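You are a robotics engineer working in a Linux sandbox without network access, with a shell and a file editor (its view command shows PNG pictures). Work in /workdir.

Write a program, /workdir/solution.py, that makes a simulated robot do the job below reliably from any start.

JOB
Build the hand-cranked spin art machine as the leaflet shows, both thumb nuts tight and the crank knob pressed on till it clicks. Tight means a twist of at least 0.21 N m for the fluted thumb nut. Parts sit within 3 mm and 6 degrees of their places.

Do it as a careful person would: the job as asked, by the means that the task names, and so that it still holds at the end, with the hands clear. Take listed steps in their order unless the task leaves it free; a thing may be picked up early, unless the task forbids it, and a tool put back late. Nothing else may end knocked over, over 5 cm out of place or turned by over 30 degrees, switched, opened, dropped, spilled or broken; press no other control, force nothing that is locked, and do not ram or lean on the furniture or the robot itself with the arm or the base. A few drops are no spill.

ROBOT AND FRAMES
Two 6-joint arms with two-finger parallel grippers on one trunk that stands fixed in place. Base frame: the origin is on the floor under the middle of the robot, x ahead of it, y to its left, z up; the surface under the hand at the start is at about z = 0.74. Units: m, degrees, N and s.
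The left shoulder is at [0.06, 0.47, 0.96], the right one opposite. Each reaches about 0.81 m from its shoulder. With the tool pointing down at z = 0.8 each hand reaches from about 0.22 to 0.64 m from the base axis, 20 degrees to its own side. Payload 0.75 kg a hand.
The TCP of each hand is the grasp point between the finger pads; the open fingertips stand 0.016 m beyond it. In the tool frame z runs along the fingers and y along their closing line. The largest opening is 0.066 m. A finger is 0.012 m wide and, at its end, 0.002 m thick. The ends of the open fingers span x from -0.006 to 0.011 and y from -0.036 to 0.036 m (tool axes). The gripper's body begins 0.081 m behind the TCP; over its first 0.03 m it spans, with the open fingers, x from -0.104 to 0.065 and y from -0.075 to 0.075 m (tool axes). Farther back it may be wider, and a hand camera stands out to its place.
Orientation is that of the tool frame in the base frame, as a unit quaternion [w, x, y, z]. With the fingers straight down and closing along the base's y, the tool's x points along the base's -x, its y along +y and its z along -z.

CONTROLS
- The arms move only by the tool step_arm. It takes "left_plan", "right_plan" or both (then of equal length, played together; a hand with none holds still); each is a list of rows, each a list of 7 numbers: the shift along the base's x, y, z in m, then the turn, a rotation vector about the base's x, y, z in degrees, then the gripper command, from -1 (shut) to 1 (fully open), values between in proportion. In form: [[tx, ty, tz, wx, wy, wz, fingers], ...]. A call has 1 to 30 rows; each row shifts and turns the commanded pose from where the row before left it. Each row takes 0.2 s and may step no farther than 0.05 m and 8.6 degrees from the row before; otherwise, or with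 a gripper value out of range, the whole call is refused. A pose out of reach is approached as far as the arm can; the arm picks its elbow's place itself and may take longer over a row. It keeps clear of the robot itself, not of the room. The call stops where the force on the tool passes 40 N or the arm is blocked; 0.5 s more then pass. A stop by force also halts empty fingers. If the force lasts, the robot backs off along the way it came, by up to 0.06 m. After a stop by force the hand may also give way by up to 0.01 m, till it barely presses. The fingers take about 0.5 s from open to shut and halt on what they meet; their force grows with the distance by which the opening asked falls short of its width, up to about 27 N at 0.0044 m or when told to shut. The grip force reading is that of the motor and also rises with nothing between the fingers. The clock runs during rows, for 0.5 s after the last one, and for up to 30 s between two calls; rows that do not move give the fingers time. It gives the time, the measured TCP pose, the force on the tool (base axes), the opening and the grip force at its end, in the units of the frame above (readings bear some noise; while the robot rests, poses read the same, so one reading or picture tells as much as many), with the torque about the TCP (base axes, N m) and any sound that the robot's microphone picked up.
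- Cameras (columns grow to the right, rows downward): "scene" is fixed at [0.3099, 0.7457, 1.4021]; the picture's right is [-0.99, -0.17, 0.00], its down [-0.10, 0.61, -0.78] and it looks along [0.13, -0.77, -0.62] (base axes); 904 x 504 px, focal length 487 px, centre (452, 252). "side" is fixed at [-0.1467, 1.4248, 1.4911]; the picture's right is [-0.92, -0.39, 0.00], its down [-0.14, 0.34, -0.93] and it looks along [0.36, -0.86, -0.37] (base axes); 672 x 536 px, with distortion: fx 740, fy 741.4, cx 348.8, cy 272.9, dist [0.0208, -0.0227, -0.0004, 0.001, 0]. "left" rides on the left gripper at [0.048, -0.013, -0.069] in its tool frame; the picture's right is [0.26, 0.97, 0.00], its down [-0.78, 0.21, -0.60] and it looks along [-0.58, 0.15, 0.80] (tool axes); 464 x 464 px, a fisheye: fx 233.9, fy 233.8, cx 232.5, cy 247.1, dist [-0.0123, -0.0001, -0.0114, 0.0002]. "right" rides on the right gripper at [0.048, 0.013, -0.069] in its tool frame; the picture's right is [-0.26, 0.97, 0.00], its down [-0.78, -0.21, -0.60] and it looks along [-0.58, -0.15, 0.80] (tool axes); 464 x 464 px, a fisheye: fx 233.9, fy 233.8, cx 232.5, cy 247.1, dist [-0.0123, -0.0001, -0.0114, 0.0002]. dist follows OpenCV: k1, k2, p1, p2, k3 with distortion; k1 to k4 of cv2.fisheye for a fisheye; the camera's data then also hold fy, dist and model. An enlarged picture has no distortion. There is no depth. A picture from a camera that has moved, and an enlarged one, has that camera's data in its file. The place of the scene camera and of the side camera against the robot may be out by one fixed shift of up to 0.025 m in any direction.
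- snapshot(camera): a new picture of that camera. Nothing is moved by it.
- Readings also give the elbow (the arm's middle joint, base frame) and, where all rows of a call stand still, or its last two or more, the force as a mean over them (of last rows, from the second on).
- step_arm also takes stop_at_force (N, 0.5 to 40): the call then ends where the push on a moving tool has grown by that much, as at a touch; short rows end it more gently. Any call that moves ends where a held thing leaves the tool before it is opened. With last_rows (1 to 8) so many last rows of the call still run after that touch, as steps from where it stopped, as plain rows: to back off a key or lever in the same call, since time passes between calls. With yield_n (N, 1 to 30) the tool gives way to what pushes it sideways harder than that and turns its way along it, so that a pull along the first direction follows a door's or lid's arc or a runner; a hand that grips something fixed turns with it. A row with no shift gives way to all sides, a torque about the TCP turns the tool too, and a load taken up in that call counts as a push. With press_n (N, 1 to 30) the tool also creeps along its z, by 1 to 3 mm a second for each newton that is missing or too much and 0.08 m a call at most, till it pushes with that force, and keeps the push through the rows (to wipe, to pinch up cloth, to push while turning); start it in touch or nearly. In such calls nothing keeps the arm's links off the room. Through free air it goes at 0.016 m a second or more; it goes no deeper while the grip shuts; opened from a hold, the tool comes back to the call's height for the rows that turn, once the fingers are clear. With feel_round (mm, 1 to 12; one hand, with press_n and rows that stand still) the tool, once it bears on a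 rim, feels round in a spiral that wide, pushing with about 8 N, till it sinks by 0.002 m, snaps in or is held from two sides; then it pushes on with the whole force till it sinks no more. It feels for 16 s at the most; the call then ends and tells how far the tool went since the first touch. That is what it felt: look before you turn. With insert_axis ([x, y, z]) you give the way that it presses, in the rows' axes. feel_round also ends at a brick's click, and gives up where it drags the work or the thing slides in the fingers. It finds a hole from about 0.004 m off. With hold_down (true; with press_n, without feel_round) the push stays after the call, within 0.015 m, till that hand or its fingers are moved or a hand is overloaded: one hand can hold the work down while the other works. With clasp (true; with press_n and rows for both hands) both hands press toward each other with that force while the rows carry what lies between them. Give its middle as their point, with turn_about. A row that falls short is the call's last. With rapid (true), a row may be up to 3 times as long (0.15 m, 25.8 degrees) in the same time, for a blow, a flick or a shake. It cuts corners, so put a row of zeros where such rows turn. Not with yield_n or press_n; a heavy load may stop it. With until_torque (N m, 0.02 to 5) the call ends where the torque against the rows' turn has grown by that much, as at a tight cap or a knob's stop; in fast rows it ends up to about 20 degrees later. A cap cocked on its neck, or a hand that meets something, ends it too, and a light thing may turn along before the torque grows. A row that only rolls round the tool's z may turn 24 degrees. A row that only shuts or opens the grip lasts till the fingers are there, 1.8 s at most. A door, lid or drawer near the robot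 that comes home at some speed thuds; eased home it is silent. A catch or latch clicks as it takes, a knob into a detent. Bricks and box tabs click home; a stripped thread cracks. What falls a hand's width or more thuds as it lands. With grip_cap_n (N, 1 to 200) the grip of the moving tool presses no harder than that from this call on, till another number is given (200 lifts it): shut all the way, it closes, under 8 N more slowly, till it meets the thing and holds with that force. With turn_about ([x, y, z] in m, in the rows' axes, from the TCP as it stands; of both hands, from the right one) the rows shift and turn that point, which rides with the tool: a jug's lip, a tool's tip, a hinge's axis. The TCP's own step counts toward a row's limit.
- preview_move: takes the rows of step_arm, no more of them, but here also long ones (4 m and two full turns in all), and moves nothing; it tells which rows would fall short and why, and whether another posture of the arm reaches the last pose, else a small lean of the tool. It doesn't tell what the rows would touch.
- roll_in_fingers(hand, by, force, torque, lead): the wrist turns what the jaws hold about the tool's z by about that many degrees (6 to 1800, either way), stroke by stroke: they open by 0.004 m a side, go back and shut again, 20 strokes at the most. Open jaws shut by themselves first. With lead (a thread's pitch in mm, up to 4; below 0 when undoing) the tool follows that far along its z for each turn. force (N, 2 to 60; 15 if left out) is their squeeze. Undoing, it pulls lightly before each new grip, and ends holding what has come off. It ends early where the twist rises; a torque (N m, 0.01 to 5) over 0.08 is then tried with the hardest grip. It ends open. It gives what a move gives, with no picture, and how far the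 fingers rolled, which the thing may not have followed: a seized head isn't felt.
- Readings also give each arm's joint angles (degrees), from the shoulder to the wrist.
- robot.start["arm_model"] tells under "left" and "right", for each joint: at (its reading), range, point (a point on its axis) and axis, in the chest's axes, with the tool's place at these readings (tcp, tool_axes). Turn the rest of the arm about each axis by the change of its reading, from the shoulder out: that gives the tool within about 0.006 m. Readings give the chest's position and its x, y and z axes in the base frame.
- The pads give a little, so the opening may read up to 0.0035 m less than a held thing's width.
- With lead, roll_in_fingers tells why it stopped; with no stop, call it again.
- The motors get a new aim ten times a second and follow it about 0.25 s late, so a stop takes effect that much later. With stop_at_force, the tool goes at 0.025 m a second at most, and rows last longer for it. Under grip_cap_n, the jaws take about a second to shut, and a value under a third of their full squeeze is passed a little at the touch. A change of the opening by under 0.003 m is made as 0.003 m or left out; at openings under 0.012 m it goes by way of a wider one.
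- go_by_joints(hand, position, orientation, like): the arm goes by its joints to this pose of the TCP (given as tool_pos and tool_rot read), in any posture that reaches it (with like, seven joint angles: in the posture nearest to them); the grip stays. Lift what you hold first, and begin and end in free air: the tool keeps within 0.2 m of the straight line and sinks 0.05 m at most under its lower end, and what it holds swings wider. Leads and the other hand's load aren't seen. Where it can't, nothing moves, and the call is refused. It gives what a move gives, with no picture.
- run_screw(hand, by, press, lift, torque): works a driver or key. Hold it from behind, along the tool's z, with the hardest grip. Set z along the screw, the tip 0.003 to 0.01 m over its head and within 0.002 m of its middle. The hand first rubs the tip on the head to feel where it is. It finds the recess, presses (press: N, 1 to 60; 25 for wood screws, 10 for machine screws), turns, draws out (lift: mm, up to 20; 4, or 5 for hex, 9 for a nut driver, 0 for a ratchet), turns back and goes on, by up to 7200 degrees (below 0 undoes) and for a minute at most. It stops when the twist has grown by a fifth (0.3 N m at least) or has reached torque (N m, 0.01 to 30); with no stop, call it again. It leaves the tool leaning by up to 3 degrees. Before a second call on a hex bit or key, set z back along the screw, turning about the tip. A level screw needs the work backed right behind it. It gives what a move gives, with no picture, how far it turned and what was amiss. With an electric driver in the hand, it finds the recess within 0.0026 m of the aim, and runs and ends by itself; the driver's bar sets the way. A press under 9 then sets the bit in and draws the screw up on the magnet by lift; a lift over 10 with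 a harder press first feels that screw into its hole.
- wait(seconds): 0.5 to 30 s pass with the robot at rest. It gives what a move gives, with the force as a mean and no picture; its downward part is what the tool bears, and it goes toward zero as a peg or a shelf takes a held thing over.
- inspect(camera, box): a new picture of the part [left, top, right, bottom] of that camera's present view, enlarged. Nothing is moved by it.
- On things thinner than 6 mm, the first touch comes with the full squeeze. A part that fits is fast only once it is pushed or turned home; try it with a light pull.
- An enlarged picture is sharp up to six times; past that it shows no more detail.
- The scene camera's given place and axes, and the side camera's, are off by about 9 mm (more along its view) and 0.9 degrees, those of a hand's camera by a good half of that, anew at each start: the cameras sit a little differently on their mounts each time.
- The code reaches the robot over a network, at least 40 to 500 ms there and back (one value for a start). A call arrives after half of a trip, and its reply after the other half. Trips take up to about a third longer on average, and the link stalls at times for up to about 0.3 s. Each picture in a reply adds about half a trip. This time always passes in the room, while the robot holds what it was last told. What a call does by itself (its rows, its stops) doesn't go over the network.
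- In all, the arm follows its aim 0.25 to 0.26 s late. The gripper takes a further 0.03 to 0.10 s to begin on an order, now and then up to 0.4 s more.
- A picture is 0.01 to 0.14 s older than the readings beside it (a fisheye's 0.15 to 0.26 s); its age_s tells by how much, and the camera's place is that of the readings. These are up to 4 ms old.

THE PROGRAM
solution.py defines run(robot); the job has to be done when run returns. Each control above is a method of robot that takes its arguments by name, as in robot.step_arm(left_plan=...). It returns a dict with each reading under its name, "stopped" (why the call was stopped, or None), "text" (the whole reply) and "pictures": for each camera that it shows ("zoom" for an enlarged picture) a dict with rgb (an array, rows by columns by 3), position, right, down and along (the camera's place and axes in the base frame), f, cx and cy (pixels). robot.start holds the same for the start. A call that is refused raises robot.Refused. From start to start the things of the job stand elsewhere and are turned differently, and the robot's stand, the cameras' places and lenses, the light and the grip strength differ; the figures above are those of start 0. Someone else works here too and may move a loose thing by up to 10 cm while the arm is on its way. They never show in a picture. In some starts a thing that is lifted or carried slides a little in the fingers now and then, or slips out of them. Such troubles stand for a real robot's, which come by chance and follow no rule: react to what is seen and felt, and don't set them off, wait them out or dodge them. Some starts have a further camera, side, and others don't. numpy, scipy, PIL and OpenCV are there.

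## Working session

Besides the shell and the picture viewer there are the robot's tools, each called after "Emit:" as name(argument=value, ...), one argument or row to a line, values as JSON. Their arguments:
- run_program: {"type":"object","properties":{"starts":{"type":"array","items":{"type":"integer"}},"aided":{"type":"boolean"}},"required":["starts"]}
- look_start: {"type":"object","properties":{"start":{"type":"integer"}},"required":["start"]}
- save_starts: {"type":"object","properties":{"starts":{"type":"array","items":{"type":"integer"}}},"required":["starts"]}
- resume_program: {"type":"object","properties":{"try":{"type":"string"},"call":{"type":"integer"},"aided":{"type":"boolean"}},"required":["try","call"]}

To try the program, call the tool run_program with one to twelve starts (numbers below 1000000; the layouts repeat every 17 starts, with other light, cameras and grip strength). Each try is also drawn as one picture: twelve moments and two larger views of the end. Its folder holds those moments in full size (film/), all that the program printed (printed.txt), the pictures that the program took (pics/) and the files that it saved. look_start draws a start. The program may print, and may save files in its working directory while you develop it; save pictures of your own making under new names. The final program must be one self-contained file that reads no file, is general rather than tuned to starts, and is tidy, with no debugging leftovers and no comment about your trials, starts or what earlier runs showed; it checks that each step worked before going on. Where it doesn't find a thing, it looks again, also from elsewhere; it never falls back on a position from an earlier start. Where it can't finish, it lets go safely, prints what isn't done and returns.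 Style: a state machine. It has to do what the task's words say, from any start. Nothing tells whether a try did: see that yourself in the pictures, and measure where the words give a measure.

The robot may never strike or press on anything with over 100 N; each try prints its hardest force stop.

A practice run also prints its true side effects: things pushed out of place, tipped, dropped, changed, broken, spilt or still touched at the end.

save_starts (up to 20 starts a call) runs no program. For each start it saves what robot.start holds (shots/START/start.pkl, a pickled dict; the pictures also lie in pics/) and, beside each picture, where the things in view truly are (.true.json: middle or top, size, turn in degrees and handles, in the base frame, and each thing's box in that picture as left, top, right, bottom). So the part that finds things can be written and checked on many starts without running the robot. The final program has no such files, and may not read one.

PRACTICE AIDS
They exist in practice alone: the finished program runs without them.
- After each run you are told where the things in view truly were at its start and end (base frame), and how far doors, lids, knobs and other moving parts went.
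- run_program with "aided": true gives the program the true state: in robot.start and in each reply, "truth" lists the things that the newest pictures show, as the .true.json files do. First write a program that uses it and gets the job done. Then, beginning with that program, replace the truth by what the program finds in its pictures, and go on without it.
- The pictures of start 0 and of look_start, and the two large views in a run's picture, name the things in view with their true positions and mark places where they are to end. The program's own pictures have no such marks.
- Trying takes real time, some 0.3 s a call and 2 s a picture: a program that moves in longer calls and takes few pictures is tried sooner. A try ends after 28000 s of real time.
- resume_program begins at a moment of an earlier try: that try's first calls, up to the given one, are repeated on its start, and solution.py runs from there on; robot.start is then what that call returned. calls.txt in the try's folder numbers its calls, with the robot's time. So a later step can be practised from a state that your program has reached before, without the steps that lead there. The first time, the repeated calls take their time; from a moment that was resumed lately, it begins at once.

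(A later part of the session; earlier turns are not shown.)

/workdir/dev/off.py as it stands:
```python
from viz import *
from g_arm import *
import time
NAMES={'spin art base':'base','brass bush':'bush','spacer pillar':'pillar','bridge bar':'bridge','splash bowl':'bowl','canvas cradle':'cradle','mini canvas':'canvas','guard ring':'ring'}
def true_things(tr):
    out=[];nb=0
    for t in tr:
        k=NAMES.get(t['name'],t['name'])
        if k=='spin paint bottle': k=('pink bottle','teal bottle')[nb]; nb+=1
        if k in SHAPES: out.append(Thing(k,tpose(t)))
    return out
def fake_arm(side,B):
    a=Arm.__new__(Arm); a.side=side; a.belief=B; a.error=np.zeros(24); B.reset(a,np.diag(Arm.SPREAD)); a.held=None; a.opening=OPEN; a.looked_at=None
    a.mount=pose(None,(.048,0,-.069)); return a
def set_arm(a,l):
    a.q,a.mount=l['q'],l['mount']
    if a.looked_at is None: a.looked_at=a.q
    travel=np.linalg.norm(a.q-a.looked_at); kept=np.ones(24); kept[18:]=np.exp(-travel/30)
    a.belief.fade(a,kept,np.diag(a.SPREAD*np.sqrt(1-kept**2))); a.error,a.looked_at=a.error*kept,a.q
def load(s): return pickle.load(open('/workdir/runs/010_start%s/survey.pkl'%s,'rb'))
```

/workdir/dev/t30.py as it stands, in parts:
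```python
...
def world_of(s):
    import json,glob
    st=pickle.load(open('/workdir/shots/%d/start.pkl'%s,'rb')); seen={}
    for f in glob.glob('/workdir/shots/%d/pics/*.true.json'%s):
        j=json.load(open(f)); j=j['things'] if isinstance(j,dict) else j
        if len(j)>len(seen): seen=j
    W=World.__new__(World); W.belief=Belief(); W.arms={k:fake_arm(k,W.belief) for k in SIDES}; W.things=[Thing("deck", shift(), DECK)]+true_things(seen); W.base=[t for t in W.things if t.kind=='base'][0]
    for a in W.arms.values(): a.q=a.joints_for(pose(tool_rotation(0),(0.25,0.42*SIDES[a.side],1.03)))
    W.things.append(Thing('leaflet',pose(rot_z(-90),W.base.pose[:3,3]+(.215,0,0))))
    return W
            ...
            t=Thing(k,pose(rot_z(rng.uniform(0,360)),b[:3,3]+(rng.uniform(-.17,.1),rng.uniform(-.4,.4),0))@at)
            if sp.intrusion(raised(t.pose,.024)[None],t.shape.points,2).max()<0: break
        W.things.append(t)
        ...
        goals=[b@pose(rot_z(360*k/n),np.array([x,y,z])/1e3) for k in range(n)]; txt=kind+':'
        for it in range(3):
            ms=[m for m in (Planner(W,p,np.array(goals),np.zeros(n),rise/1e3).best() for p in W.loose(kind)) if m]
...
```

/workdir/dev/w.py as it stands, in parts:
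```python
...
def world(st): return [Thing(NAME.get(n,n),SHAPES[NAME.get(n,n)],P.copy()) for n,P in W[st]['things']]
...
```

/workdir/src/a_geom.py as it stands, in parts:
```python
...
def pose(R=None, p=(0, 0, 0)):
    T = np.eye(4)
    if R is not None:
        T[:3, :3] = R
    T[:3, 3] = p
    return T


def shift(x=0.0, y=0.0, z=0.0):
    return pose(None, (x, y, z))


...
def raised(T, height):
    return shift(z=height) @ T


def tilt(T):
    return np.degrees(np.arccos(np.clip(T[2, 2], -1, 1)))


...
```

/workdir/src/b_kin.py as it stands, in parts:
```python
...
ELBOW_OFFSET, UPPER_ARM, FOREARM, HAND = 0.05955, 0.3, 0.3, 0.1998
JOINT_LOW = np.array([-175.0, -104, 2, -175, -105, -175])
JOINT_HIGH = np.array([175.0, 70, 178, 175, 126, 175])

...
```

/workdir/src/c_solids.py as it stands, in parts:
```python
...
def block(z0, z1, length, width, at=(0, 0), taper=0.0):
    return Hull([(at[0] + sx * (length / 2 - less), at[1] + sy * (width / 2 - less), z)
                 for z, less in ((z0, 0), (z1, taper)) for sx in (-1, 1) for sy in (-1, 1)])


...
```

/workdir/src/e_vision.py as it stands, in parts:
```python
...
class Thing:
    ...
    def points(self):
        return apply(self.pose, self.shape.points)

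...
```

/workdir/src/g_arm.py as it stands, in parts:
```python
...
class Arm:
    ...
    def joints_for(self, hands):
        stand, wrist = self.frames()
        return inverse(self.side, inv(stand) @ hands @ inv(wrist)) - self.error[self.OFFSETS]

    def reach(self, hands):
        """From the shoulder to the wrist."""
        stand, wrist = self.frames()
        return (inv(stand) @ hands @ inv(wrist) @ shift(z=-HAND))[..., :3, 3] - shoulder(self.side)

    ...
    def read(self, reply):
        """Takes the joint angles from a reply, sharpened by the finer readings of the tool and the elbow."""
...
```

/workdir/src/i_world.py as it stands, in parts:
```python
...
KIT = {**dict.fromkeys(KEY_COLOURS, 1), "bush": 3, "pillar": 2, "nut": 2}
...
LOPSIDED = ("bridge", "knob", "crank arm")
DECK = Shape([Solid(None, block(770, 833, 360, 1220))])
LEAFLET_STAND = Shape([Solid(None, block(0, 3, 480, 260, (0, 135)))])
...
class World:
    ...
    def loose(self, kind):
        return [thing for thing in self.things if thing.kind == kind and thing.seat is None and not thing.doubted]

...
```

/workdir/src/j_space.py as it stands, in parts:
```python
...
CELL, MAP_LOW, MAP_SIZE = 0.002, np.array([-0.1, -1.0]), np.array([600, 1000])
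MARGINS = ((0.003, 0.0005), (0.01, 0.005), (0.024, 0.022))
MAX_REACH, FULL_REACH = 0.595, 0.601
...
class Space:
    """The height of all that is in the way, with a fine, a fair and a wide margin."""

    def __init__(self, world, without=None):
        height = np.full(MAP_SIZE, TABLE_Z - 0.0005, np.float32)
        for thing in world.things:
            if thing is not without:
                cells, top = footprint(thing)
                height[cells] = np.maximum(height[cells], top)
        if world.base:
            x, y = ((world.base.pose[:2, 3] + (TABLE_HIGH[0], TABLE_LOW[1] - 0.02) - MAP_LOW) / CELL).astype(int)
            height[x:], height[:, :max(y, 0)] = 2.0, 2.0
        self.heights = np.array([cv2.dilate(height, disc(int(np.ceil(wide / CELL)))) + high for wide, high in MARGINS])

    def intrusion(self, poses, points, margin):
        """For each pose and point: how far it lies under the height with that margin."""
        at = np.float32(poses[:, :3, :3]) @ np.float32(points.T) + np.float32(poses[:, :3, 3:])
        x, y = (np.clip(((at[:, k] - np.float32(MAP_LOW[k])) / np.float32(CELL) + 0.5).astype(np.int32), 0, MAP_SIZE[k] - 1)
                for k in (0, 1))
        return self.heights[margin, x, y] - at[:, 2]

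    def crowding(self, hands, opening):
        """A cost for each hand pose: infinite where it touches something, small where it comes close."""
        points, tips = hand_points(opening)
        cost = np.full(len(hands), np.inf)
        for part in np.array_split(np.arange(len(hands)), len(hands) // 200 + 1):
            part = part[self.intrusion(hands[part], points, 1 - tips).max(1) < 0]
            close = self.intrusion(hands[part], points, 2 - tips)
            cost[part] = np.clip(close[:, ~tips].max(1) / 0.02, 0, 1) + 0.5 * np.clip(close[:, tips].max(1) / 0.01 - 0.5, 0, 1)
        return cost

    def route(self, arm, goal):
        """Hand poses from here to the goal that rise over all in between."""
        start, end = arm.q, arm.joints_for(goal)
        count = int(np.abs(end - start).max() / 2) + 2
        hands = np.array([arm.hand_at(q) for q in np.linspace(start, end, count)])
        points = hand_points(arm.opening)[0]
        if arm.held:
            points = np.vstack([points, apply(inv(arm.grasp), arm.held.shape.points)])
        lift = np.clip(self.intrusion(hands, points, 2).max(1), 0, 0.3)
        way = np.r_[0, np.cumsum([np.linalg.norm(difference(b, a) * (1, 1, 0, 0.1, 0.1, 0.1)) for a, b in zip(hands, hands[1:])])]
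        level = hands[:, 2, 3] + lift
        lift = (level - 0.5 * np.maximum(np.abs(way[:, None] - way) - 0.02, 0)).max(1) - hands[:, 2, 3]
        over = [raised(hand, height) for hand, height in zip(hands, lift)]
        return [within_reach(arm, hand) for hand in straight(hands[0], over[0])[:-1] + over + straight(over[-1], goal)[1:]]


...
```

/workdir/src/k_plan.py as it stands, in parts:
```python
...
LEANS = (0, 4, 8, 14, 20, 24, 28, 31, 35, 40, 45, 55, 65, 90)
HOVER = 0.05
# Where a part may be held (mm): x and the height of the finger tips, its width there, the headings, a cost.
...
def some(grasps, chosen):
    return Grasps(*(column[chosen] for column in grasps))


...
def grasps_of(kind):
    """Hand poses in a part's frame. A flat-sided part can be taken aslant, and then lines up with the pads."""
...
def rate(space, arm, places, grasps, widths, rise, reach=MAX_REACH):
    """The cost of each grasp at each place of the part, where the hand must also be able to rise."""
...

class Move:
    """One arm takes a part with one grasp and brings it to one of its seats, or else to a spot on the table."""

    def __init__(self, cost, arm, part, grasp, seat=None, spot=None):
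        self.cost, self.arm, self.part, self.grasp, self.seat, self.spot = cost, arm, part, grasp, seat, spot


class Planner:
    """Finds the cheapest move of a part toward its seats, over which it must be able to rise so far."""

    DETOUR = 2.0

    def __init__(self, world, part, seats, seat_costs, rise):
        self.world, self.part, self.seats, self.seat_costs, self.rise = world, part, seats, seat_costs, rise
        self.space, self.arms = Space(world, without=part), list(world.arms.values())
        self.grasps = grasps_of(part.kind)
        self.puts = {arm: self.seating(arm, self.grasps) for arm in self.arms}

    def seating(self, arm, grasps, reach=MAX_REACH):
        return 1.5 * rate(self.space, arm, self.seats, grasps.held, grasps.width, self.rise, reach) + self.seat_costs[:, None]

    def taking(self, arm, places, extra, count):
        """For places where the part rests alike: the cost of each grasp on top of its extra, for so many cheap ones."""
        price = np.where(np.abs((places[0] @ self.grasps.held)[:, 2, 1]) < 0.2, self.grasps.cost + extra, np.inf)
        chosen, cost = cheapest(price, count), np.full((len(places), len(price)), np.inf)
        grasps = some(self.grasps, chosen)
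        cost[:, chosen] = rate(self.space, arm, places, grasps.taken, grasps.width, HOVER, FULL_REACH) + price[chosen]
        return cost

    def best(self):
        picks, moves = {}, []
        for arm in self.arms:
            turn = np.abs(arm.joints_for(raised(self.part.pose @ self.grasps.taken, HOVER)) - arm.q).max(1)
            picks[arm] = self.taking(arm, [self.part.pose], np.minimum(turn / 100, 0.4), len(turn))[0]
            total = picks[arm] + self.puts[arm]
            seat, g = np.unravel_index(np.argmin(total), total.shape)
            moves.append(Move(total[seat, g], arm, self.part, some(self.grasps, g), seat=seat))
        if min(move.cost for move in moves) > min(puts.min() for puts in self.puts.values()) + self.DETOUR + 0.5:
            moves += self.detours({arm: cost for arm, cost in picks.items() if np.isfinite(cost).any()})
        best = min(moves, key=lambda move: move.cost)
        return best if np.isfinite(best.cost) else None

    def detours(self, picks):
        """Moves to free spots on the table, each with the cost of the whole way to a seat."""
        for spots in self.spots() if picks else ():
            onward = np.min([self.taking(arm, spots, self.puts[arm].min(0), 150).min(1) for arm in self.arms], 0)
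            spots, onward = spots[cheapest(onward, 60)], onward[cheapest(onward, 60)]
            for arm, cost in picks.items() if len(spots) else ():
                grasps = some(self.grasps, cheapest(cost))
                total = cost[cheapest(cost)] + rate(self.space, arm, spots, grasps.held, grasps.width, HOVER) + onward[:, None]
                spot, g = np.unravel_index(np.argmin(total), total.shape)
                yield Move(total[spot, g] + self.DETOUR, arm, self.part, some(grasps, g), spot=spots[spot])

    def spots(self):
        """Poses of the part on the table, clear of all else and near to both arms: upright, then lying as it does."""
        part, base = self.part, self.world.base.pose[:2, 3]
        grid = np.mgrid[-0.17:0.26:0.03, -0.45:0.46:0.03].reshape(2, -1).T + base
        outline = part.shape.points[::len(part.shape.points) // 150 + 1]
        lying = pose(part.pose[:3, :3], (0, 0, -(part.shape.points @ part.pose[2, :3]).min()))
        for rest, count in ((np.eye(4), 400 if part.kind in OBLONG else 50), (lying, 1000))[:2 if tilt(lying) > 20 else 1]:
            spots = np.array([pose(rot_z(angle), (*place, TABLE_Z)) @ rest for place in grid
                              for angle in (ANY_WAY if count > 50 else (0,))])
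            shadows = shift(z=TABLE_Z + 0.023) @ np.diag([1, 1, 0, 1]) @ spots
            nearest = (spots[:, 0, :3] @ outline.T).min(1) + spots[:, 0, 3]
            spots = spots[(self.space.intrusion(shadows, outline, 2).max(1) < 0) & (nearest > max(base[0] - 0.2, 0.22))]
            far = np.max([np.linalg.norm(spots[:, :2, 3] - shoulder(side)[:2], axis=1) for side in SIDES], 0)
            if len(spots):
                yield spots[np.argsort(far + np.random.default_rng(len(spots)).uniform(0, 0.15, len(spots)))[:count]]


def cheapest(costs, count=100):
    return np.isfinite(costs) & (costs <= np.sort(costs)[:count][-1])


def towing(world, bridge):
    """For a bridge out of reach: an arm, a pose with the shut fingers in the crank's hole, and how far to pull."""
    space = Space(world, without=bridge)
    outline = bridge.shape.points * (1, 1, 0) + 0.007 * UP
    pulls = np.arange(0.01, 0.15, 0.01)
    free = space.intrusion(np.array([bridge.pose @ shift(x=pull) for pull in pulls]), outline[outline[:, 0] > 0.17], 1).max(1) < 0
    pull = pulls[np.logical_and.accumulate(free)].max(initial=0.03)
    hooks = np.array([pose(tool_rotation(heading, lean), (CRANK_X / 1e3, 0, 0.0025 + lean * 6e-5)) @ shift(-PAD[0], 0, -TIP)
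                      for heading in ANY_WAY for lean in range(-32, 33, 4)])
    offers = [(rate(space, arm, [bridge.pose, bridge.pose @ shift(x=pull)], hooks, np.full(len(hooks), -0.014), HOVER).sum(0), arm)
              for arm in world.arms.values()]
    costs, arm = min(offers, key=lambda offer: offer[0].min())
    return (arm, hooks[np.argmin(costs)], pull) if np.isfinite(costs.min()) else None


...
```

Emit:
run_program(
  starts=[12],
)

```text
start 12: the program ran to its end; ended at 3 s after 9 calls; force stops 0; side effects: none; picture: runs/011_start12/film.png
truly, at the start (base frame, m): spin art base middle [0.384, 0.0, 0.777], turned -90.0 degrees; brass bush middle [0.227, -0.119, 0.744], turned -171.0 degrees; brass bush middle [0.262, 0.063, 0.744], turned -163.0 degrees; brass bush middle [0.227, 0.134, 0.744], turned 123.0 degrees; crank gear middle [0.489, -0.275, 0.767], turned -90.0 degrees; double gear middle [0.461, -0.429, 0.755], turned -74.0 degrees; spindle gear middle [0.587, -0.457, 0.775], turned 98.0 degrees; spacer pillar middle [0.191, -0.12, 0.76], turned -95.0 degrees; spacer pillar middle [0.576, -0.055, 0.76], turned -178.0 degrees; bridge bar middle [0.519, -0.026, 0.75], turned -90.0 degrees; spin paint bottle middle [0.341, -0.338, 0.784], turned -20.0 degrees; spin paint bottle middle [0.242, -0.236, 0.784], turned 93.0 degrees; splash bowl middle [0.387, 0.359, 0.766], turned -103.0 degrees; canvas cradle middle [0.336, -0.252, 0.752], turned -7.0 degrees; mini canvas middle [0.31, -0.521, 0.748], turned 158.0 degrees; guard ring middle [0.662, 0.285, 0.748], turned 94.0 degrees
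truly, at the end (base frame, m): spin art base middle [0.384, 0.0, 0.777], turned -90.0 degrees; brass bush middle [0.227, -0.119, 0.744], turned -171.0 degrees; brass bush middle [0.262, 0.063, 0.744], turned -163.0 degrees; brass bush middle [0.227, 0.134, 0.744], turned 123.0 degrees; crank gear middle [0.489, -0.275, 0.767], turned -90.0 degrees; double gear middle [0.461, -0.429, 0.755], turned -74.0 degrees; spindle gear middle [0.587, -0.457, 0.775], turned 98.0 degrees; spacer pillar middle [0.191, -0.12, 0.76], turned -95.0 degrees; spacer pillar middle [0.576, -0.055, 0.76], turned -178.0 degrees; bridge bar middle [0.519, -0.026, 0.75], turned -90.0 degrees; spin paint bottle middle [0.341, -0.338, 0.784], turned -20.0 degrees; spin paint bottle middle [0.242, -0.236, 0.784], turned 93.0 degrees; splash bowl middle [0.387, 0.359, 0.766], turned -103.0 degrees; canvas cradle middle [0.336, -0.252, 0.752], turned -7.0 degrees; mini canvas middle [0.31, -0.521, 0.748], turned 158.0 degrees; guard ring middle [0.662, 0.285, 0.748], turned 94.0 degrees
```

```bash
cd /workdir; cut -c1-600 runs/011_start12/log.txt
```

```text
180 0 right hand would fall short: row 22, 23, 24, 25, 26, 27, 28, 29 (row 22: the arm would meet the robot's body; short by 0.005 m and 0.0 degrees; no clear posture reaches the last pose from here)
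180 20 right hand would fall short: row 26, 27, 28, 29 (row 26: the arm would meet the robot's body; short by 0.007 m and 0.0 degrees; no clear posture reaches the last pose from here)
180 35 right hand would fall short: row 26, 27, 28, 29 (row 26: the arm would meet the robot's body; short by 0.007 m and 0.0 degrees; no clear posture reaches the last pose from here)
0 0 right hand would fall short: row 22, 23, 24, 25, 26, 27, 28, 29 (row 22: the arm would meet the robot's body; short by 0.006 m and 0.0 degrees; no clear posture reaches the last pose from here)
0 -20 right hand would fall short: row 25, 26, 27, 28, 29 (row 25: the arm would meet the robot's body; short by 0.006 m and 0.0 degrees; no clear posture reaches the last pose from here)
0 -35 right hand would fall short: row 25, 26, 27, 28, 29 (row 25: the arm would meet the robot's body; short by 0.008 m and 0.0 degrees; no clear posture reaches the last pose from here)
90 0 right hand would fall short: row 15, 16, 17, 18, 19, 20, 21, 22, 23, 24, 25, 26, 27, 28, 29 (row 15: the arm would meet the robot's body; short by 0.004 m and 0.0 degrees; no clear posture reaches the last pose from here)
135 25 right hand would fall short: row 19, 20, 21, 22, 23, 24, 25, 26, 27, 28, 29 (row 19: the arm would meet the robot's body; short by 0.006 m and 0.0 degrees; no clear posture reaches the last pose from here)
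```

```bash
cd /workdir/dev; python - <<'E'
import pickle
st=pickle.load(open('/workdir/shots/0/start.pkl','rb'))
m=st['arm_model']['left']
print(m.keys() if isinstance(m,dict) else type(m))
for j in (m['joints'] if isinstance(m,dict) else m): print(j)
E
```

```text
dict_keys(['at', 'range', 'point', 'axis', 'slides', 'tcp', 'tool_axes'])Traceback (most recent call last):
  File "<stdin>", line 5, in <module>
KeyError: 'joints'
```

```bash
cd /workdir/dev; python - <<'E'
from t30 import *
st=pickle.load(open('/workdir/shots/0/start.pkl','rb'))
m=st['arm_model']['left']; print(m['range'])
W=world_of(16); p=min(W.loose('bush'),key=lambda t:-t.pose[0,3]); g=grasps_of('bush'); a=W.arms['left']; h=p.pose@g.taken
q=a.joints_for(h); L=np.linalg.norm(a.reach(h),axis=1)
for k in np.argsort(L)[:60:4]: print(round(180-tilt(h[k])),q[k],L[k])
E
```

```text
[[-175.0, 175.0], [-104.0, 70.0], [0.0, 0.0], [2.0, 178.0], [-175.0, 175.0], [-105.0, 126.0], [-175.0, 175.0]]
65 [ 32.1   65.86  64.64 173.57  15.58   5.39] 0.5412191692003643
90 [  32.03   76.64   60.95  177.33   47.62 -178.2 ] 0.5497105175022625
65 [  26.93   67.4    59.62  116.29   22.33 -127.83] 0.552625281819364
90 [  38.11   79.33   56.15 -154.09   48.51  -17.84] 0.5598863830692258
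90 [ 26.05  80.03  54.45 148.85  48.93  21.66] 0.5632736569129179
65 [ 41.92  71.94  49.55 -91.35  33.86 109.85] 0.5722880693831554
65 [  22.57   73.53   46.09   86.99   36.91 -106.69] 0.5780349883528234
55 [ 40.77  71.34  43.97 -64.11  33.02  83.14] 0.5812849248005256
55 [23.55 72.89 41.87 63.95 36.27 95.17] 0.5843161092626414
40 [32.29 69.63 39.35  2.13 31.05 -3.14] 0.587703457868119
40 [ 35.63  71.44  35.62 -18.44  35.56  28.07] 0.5921848211999212
45 [ 39.38  74.94  30.82 -38.    41.68  56.93] 0.5970183449939397
35 [32.33 75.68 24.81  1.36 44.53 -2.34] 0.6016017790059142
40 [ 38.63  83.4   11.23 -26.87  53.92  44.49] 0.6071106880909316
65 [ 45.26  90.19  11.23 -67.34  54.75  86.44] 0.6077092953919232
```

```bash
cd /workdir; python - <<'E'
p='/workdir/src/k_plan.py'
s=open(p).read()
s=s.replace("((q > JOINT_LOW + 8) & (q < JOINT_HIGH - 8)).all(1) & (q[:, 4] > 22) & (np.abs(q[:, 3]) < 110) \\\n        & (length < reach) & (np.linalg.norm(out[:, :2], axis=1) > 0.14) & (hands[:, 2, 2] < -0.4)",
"((q > JOINT_LOW) & (q < JOINT_HIGH)).all(1) & (length < reach) \\\n        & (np.linalg.norm(out[:, :2], axis=1) > 0.14) & (hands[:, 2, 2] < -0.4)")
s=s.replace('''    def __init__(self, world, part, seats, seat_costs, rise):
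        self.world, self.part, self.seats, self.seat_costs, self.rise = world, part, seats, seat_costs, rise
        self.space, self.arms = Space(world, without=part), list(world.arms.values())
        self.grasps = grasps_of(part.kind)
        self.puts = {arm: self.seating(arm, self.grasps) for arm in self.arms}

    def seating(self, arm, grasps, reach=MAX_REACH):
        return 1.5 * rate(self.space, arm, self.seats, grasps.held, grasps.width, self.rise, reach) + self.seat_costs[:, None]
''','''    def __init__(self, world, part, seats=(), seat_costs=0.0, rise=HOVER, ignored=None):
        self.world, self.part, self.grasps = world, part, grasps_of(part.kind)
        self.space, self.arms = Space(world, part, ignored), list(world.arms.values())
        self.puts = {arm: 1.5 * rate(self.space, arm, seats, self.grasps.held, self.grasps.width, rise)
                     + np.reshape(seat_costs, (-1, 1)) for arm in self.arms if len(seats)}
''')
s=s.replace('''    def best(self):
        picks, moves = {}, []
        for arm in self.arms:
            turn = np.abs(arm.joints_for(raised(self.part.pose @ self.grasps.taken, HOVER)) - arm.q).max(1)
            picks[arm] = self.taking(arm, [self.part.pose], np.minimum(turn / 100, 0.4), len(turn))[0]
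            total = picks[arm] + self.puts[arm]
            seat, g = np.unravel_index(np.argmin(total), total.shape)
            moves.append(Move(total[seat, g], arm, self.part, some(self.grasps, g), seat=seat))
        if min(move.cost for move in moves) > min(puts.min() for puts in self.puts.values()) + self.DETOUR + 0.5:
            moves += self.detours({arm: cost for arm, cost in picks.items() if np.isfinite(cost).any()})
        best = min(moves, key=lambda move: move.cost)
        return best if np.isfinite(best.cost) else None

    def detours(self, picks):
        """Moves to free spots on the table, each with the cost of the whole way to a seat."""
        for spots in self.spots() if picks else ():
            onward = np.min([self.taking(arm, spots, self.puts[arm].min(0), 150).min(1) for arm in self.arms], 0)
            spots, onward = spots[cheapest(onward, 60)], onward[cheapest(onward, 60)]
            for arm, cost in picks.items() if len(spots) else ():
                grasps = some(self.grasps, cheapest(cost))
                total = cost[cheapest(cost)] + rate(self.space, arm, spots, grasps.held, grasps.width, HOVER) + onward[:, None]
                spot, g = np.unravel_index(np.argmin(total), total.shape)
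                yield Move(total[spot, g] + self.DETOUR, arm, self.part, some(grasps, g), spot=spots[spot])
''','''    @functools.cached_property
    def picks(self):
        costs = {}
        for arm in self.arms:
            turn = np.abs(arm.joints_for(raised(self.part.pose @ self.grasps.taken, HOVER)) - arm.q).max(1)
            costs[arm] = self.taking(arm, [self.part.pose], np.minimum(turn / 100, 0.4), len(turn))[0]
        return {arm: cost for arm, cost in costs.items() if np.isfinite(cost).any()}

    def best(self):
        moves = [NO_MOVE]
        for arm, cost in self.picks.items():
            total = cost + self.puts[arm]
            seat, g = np.unravel_index(np.argmin(total), total.shape)
            moves.append(Move(total[seat, g], arm, self.part, some(self.grasps, g), seat, None))
        if self.picks and cheapest_move(moves).cost > min(puts.min() for puts in self.puts.values()) + self.DETOUR + 0.5:
            for spots in self.spots():
                onward = np.min([self.taking(arm, spots, self.puts[arm].min(0), 150).min(1) for arm in self.arms], 0)
                moves += self.detours(spots, onward)
        return cheapest_move(moves)

    def aside(self, point):
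        """The cheapest move that takes the part well away from a point, to where it is easily had."""
        moves = [NO_MOVE]
        for spots in self.spots(point):
            moves += self.detours(spots, np.min([self.taking(arm, spots, 0, 50).min(1) for arm in self.arms], 0))
        return cheapest_move(moves)

    def detours(self, spots, onward):
        """For each arm the best move to one of the spots, with the cost of the way onward from there."""
        spots, onward = spots[cheapest(onward, 60)], onward[cheapest(onward, 60)]
        for arm, cost in self.picks.items() if len(spots) else ():
            grasps = some(self.grasps, cheapest(cost))
            total = cost[cheapest(cost)] + rate(self.space, arm, spots, grasps.held, grasps.width, HOVER) + onward[:, None]
            spot, g = np.unravel_index(np.argmin(total), total.shape)
            yield Move(total[spot, g] + self.DETOUR, arm, self.part, some(grasps, g), None, spots[spot])
''')
s=s.replace("    def spots(self):","    def spots(self, shunned=(9, 9)):")
s=s.replace("""        outline = part.shape.points[::len(part.shape.points) // 150 + 1]
        lying""","""        grid = grid[np.linalg.norm(grid - shunned[:2], axis=1) > 0.15 + part.shape.radius]
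        outline = part.shape.points[::len(part.shape.points) // 150 + 1]
        lying""")
a=s.index("class Move:"); b=s.index("class Planner:")
s=s[:a]+'''# One arm takes a part with one grasp and brings it to one of its seats, or else to a spot on the table.
Move = collections.namedtuple("Move", "cost arm part grasp seat spot")
NO_MOVE = Move(np.inf, *[None] * 5)


def cheapest_move(moves):
    return min([NO_MOVE, *moves], key=lambda move: move.cost)


'''+s[b:]
s=s.replace("moves = [NO_MOVE]\n","moves = []\n")
s=s.replace("def towing(world, bridge):",'''def plan(world, parts, seats, seat_costs, rise):
    """The best next move toward seating one of the parts. That may be to take a neighbour out of the way."""
    best = cheapest_move(Planner(world, part, seats, seat_costs, rise).best() for part in parts)
    for part in parts if best.cost > TIGHT else ():
        for other in world.certain:
            gap = np.linalg.norm(other.middle - part.middle) - other.shape.radius - part.shape.radius
            if other is not part and other.kind in KIT and other.seat is None and gap < 0.08:
                cost = Planner(world, part, seats, seat_costs, rise, other).best().cost
                if cost + Planner.DETOUR < best.cost:
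                    aside = Planner(world, other).aside(part.middle)
                    best = cheapest_move([best, aside._replace(cost=aside.cost + cost)])
    return best


def towing(world, bridge):''')
s=s.replace("HOVER = 0.05","HOVER, TIGHT = 0.05, 6.0")
s=s.replace("Space(world, without=bridge)","Space(world, bridge)").replace("outline[outline[:, 0] > 0.17], 1)","outline[outline[:, 0] > 0.17], FAIR)").replace("self.space.intrusion(shadows, outline, 2)","self.space.intrusion(shadows, outline, WIDE)")
open(p,'w').write(s)

p='/workdir/src/j_space.py'
s=open(p).read()
s=s.replace("MARGINS = ((0.003, 0.0005), (0.01, 0.005), (0.024, 0.022))","MARGINS = ((0.002, 0.0), (0.004, 0.001), (0.01, 0.005), (0.024, 0.022))\nLEAST, FINE, FAIR, WIDE = range(4)")
s=s.replace("with a fine, a fair and a wide margin.","with each of the margins.")
s=s.replace("def __init__(self, world, without=None):","def __init__(self, world, *without):").replace("if thing is not without:","if thing not in without:")
s=s.replace('''            part = part[self.intrusion(hands[part], points, 1 - tips).max(1) < 0]
            close = self.intrusion(hands[part], points, 2 - tips)
            cost[part] = np.clip(close[:, ~tips].max(1) / 0.02, 0, 1) + 0.5 * np.clip(close[:, tips].max(1) / 0.01 - 0.5, 0, 1)
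''','''            part = part[self.intrusion(hands[part], points, FINE - tips).max(1) < 0]
            tight, close = (self.intrusion(hands[part], points, margin - tips) for margin in (FAIR, WIDE))
            cost[part] = np.clip(close[:, ~tips].max(1) / 0.02, 0, 1) + 0.5 * np.clip(close[:, tips].max(1) / 0.01 - 0.5, 0, 1) \\
                + 2 * np.clip(tight.max(1) / 0.005, 0, 1) + np.minimum((tight > 0).sum(1) / 4, 2)
''')
s=s.replace("self.intrusion(hands, points, 2)","self.intrusion(hands, points, WIDE)")
open(p,'w').write(s)
p='/workdir/src/i_world.py'
s=open(p).read()
s=s.replace("block(770, 833, 360, 1220)","block(770, 833, 356, 1220)")
open(p,'w').write(s)
p='/workdir/src/b_kin.py'
s=open(p).read()
s=s.replace("JOINT_LOW = np.array([-175.0, -104, 2, -175, -105, -175])\nJOINT_HIGH = np.array([175.0, 70, 178, 175, 126, 175])","JOINT_LOW = np.array([-165.0, -95, 10, -110, 22, -165])\nJOINT_HIGH = np.array([165.0, 68.5, 170, 110, 120, 165])")
open(p,'w').write(s)
p='/workdir/dev/t30.py'
s=open(p).read()
a=s.index("        for it in range(3):")
s=s[:a]+'''        for it in range(5):
            if not W.loose(kind): txt+='-'; break
            m=plan(W,W.loose(kind),np.array(goals),np.zeros(n),rise/1e3)
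            if m.cost>7 and kind=='bridge' and it<2:
                br=W.loose(kind)[0]; tw=towing(W,br)
                if tw: txt+='tow%s%.0f/%.0f '%(tw[0].side[0],180-tilt(tw[1]),tw[2]*100); br.pose=br.pose@shift(x=tw[2]); continue
            if m is NO_MOVE: txt+='NONE%s'%W.loose(kind)[0].pose[:2,3]; break
            goal=goals[m.seat] if m.spot is None else m.spot
            txt+='%s%s%.0f/%.0f(%.1f)'%('' if m.spot is None else 'via' if m.part.kind==kind else 'ASIDE-'+m.part.kind,m.arm.side[0].upper(),180-tilt(m.part.pose@m.grasp.taken),180-tilt(goal@m.grasp.held),m.cost)
            m.part.pose=goal
            if m.spot is None: m.part.seat=np.eye(4); break
        if ('via' in txt and kind in('knob','bush','cradle')) or 'ASIDE' in txt or 'NONE' in txt or kind=='bridge' or m.cost>4.5: out.append(txt)
    print(s,'%.0fs'%(time.time()-t0),' '.join(out),flush=True)
'''
s=s.replace("t.shape.points,2)","t.shape.points,WIDE)").replace("+(.215,0,0)","+(.24,0,0)")
open(p,'w').write(s)
E
cd dev; (OMP_NUM_THREADS=1 python t30.py 0 1 2 3 4 5 6 7 > o1.txt 2>&1 &  OMP_NUM_THREADS=1 python t30.py 8 9 10 11 12 13 14 15 16 > o2.txt 2>&1; wait); cat o1.txt o2.txt
```

```text
0 7s bridge:towr24/14 R28/28(5.0) knob:viaL42/45(6.7)R0/0(0.4)
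1 10s bridge:L24/24(4.5) knob:viaR3/3(9.4)R47/40(3.8)
2 5s bridge:R28/28(2.4) knob:viaL3/3(9.8)L47/40(5.5)
3 11s bridge:towr16/14 R20/20(1.5)
4 11s bridge:L35/35(6.7) knob:viaL42/45(5.6)R0/0(0.4)
5 11s bridge:L31/31(6.0) cradle:viaR4/4(3.9)L8/8(1.1) knob:viaR3/3(8.1)R47/40(3.7)
6 8s bridge:L24/24(4.3) cradle:R35/35(5.5) knob:R47/40(5.1)
7 7s bush:L28/28(5.1) bridge:L8/8(0.7) cradle:R35/35(5.0) knob:NONE[0.22 0.09]
8 9s bridge:R8/8(1.6) cradle:R9/8(7.5) knob:viaL47/40(7.7)R8/8(1.7)
9 7s bridge:R28/28(2.4) canvas:R16/14(4.6) knob:NONE[0.44 0.21]
10 8s bush:ASIDE-pillarR0/0(5.4)R24/24(2.8) bridge:R20/20(1.6) knob:NONE[0.48 0.2 ]
11 10s bridge:L20/20(1.9) knob:viaR3/3(8.2)R42/45(3.7)
12 7s pillar:R35/35(6.6) bridge:R24/24(2.0)
13 8s bush:viaR4/4(5.0)L0/0(1.8) bridge:L28/28(4.9) cradle:viaR14/14(4.1)L4/4(0.9) knob:NONE[0.41 0.22]
14 5s bridge:R14/14(1.3) knob:viaL47/40(6.3)R8/8(0.5)
15 10s bridge:L28/28(4.4) cradle:R15/14(4.7) knob:R42/45(4.6)
16 9s bush:L45/45(11.2) bridge:L28/28(4.6) cradle:viaR20/20(4.5)L0/0(0.8) knob:viaL3/3(8.7)R47/40(3.8)
```

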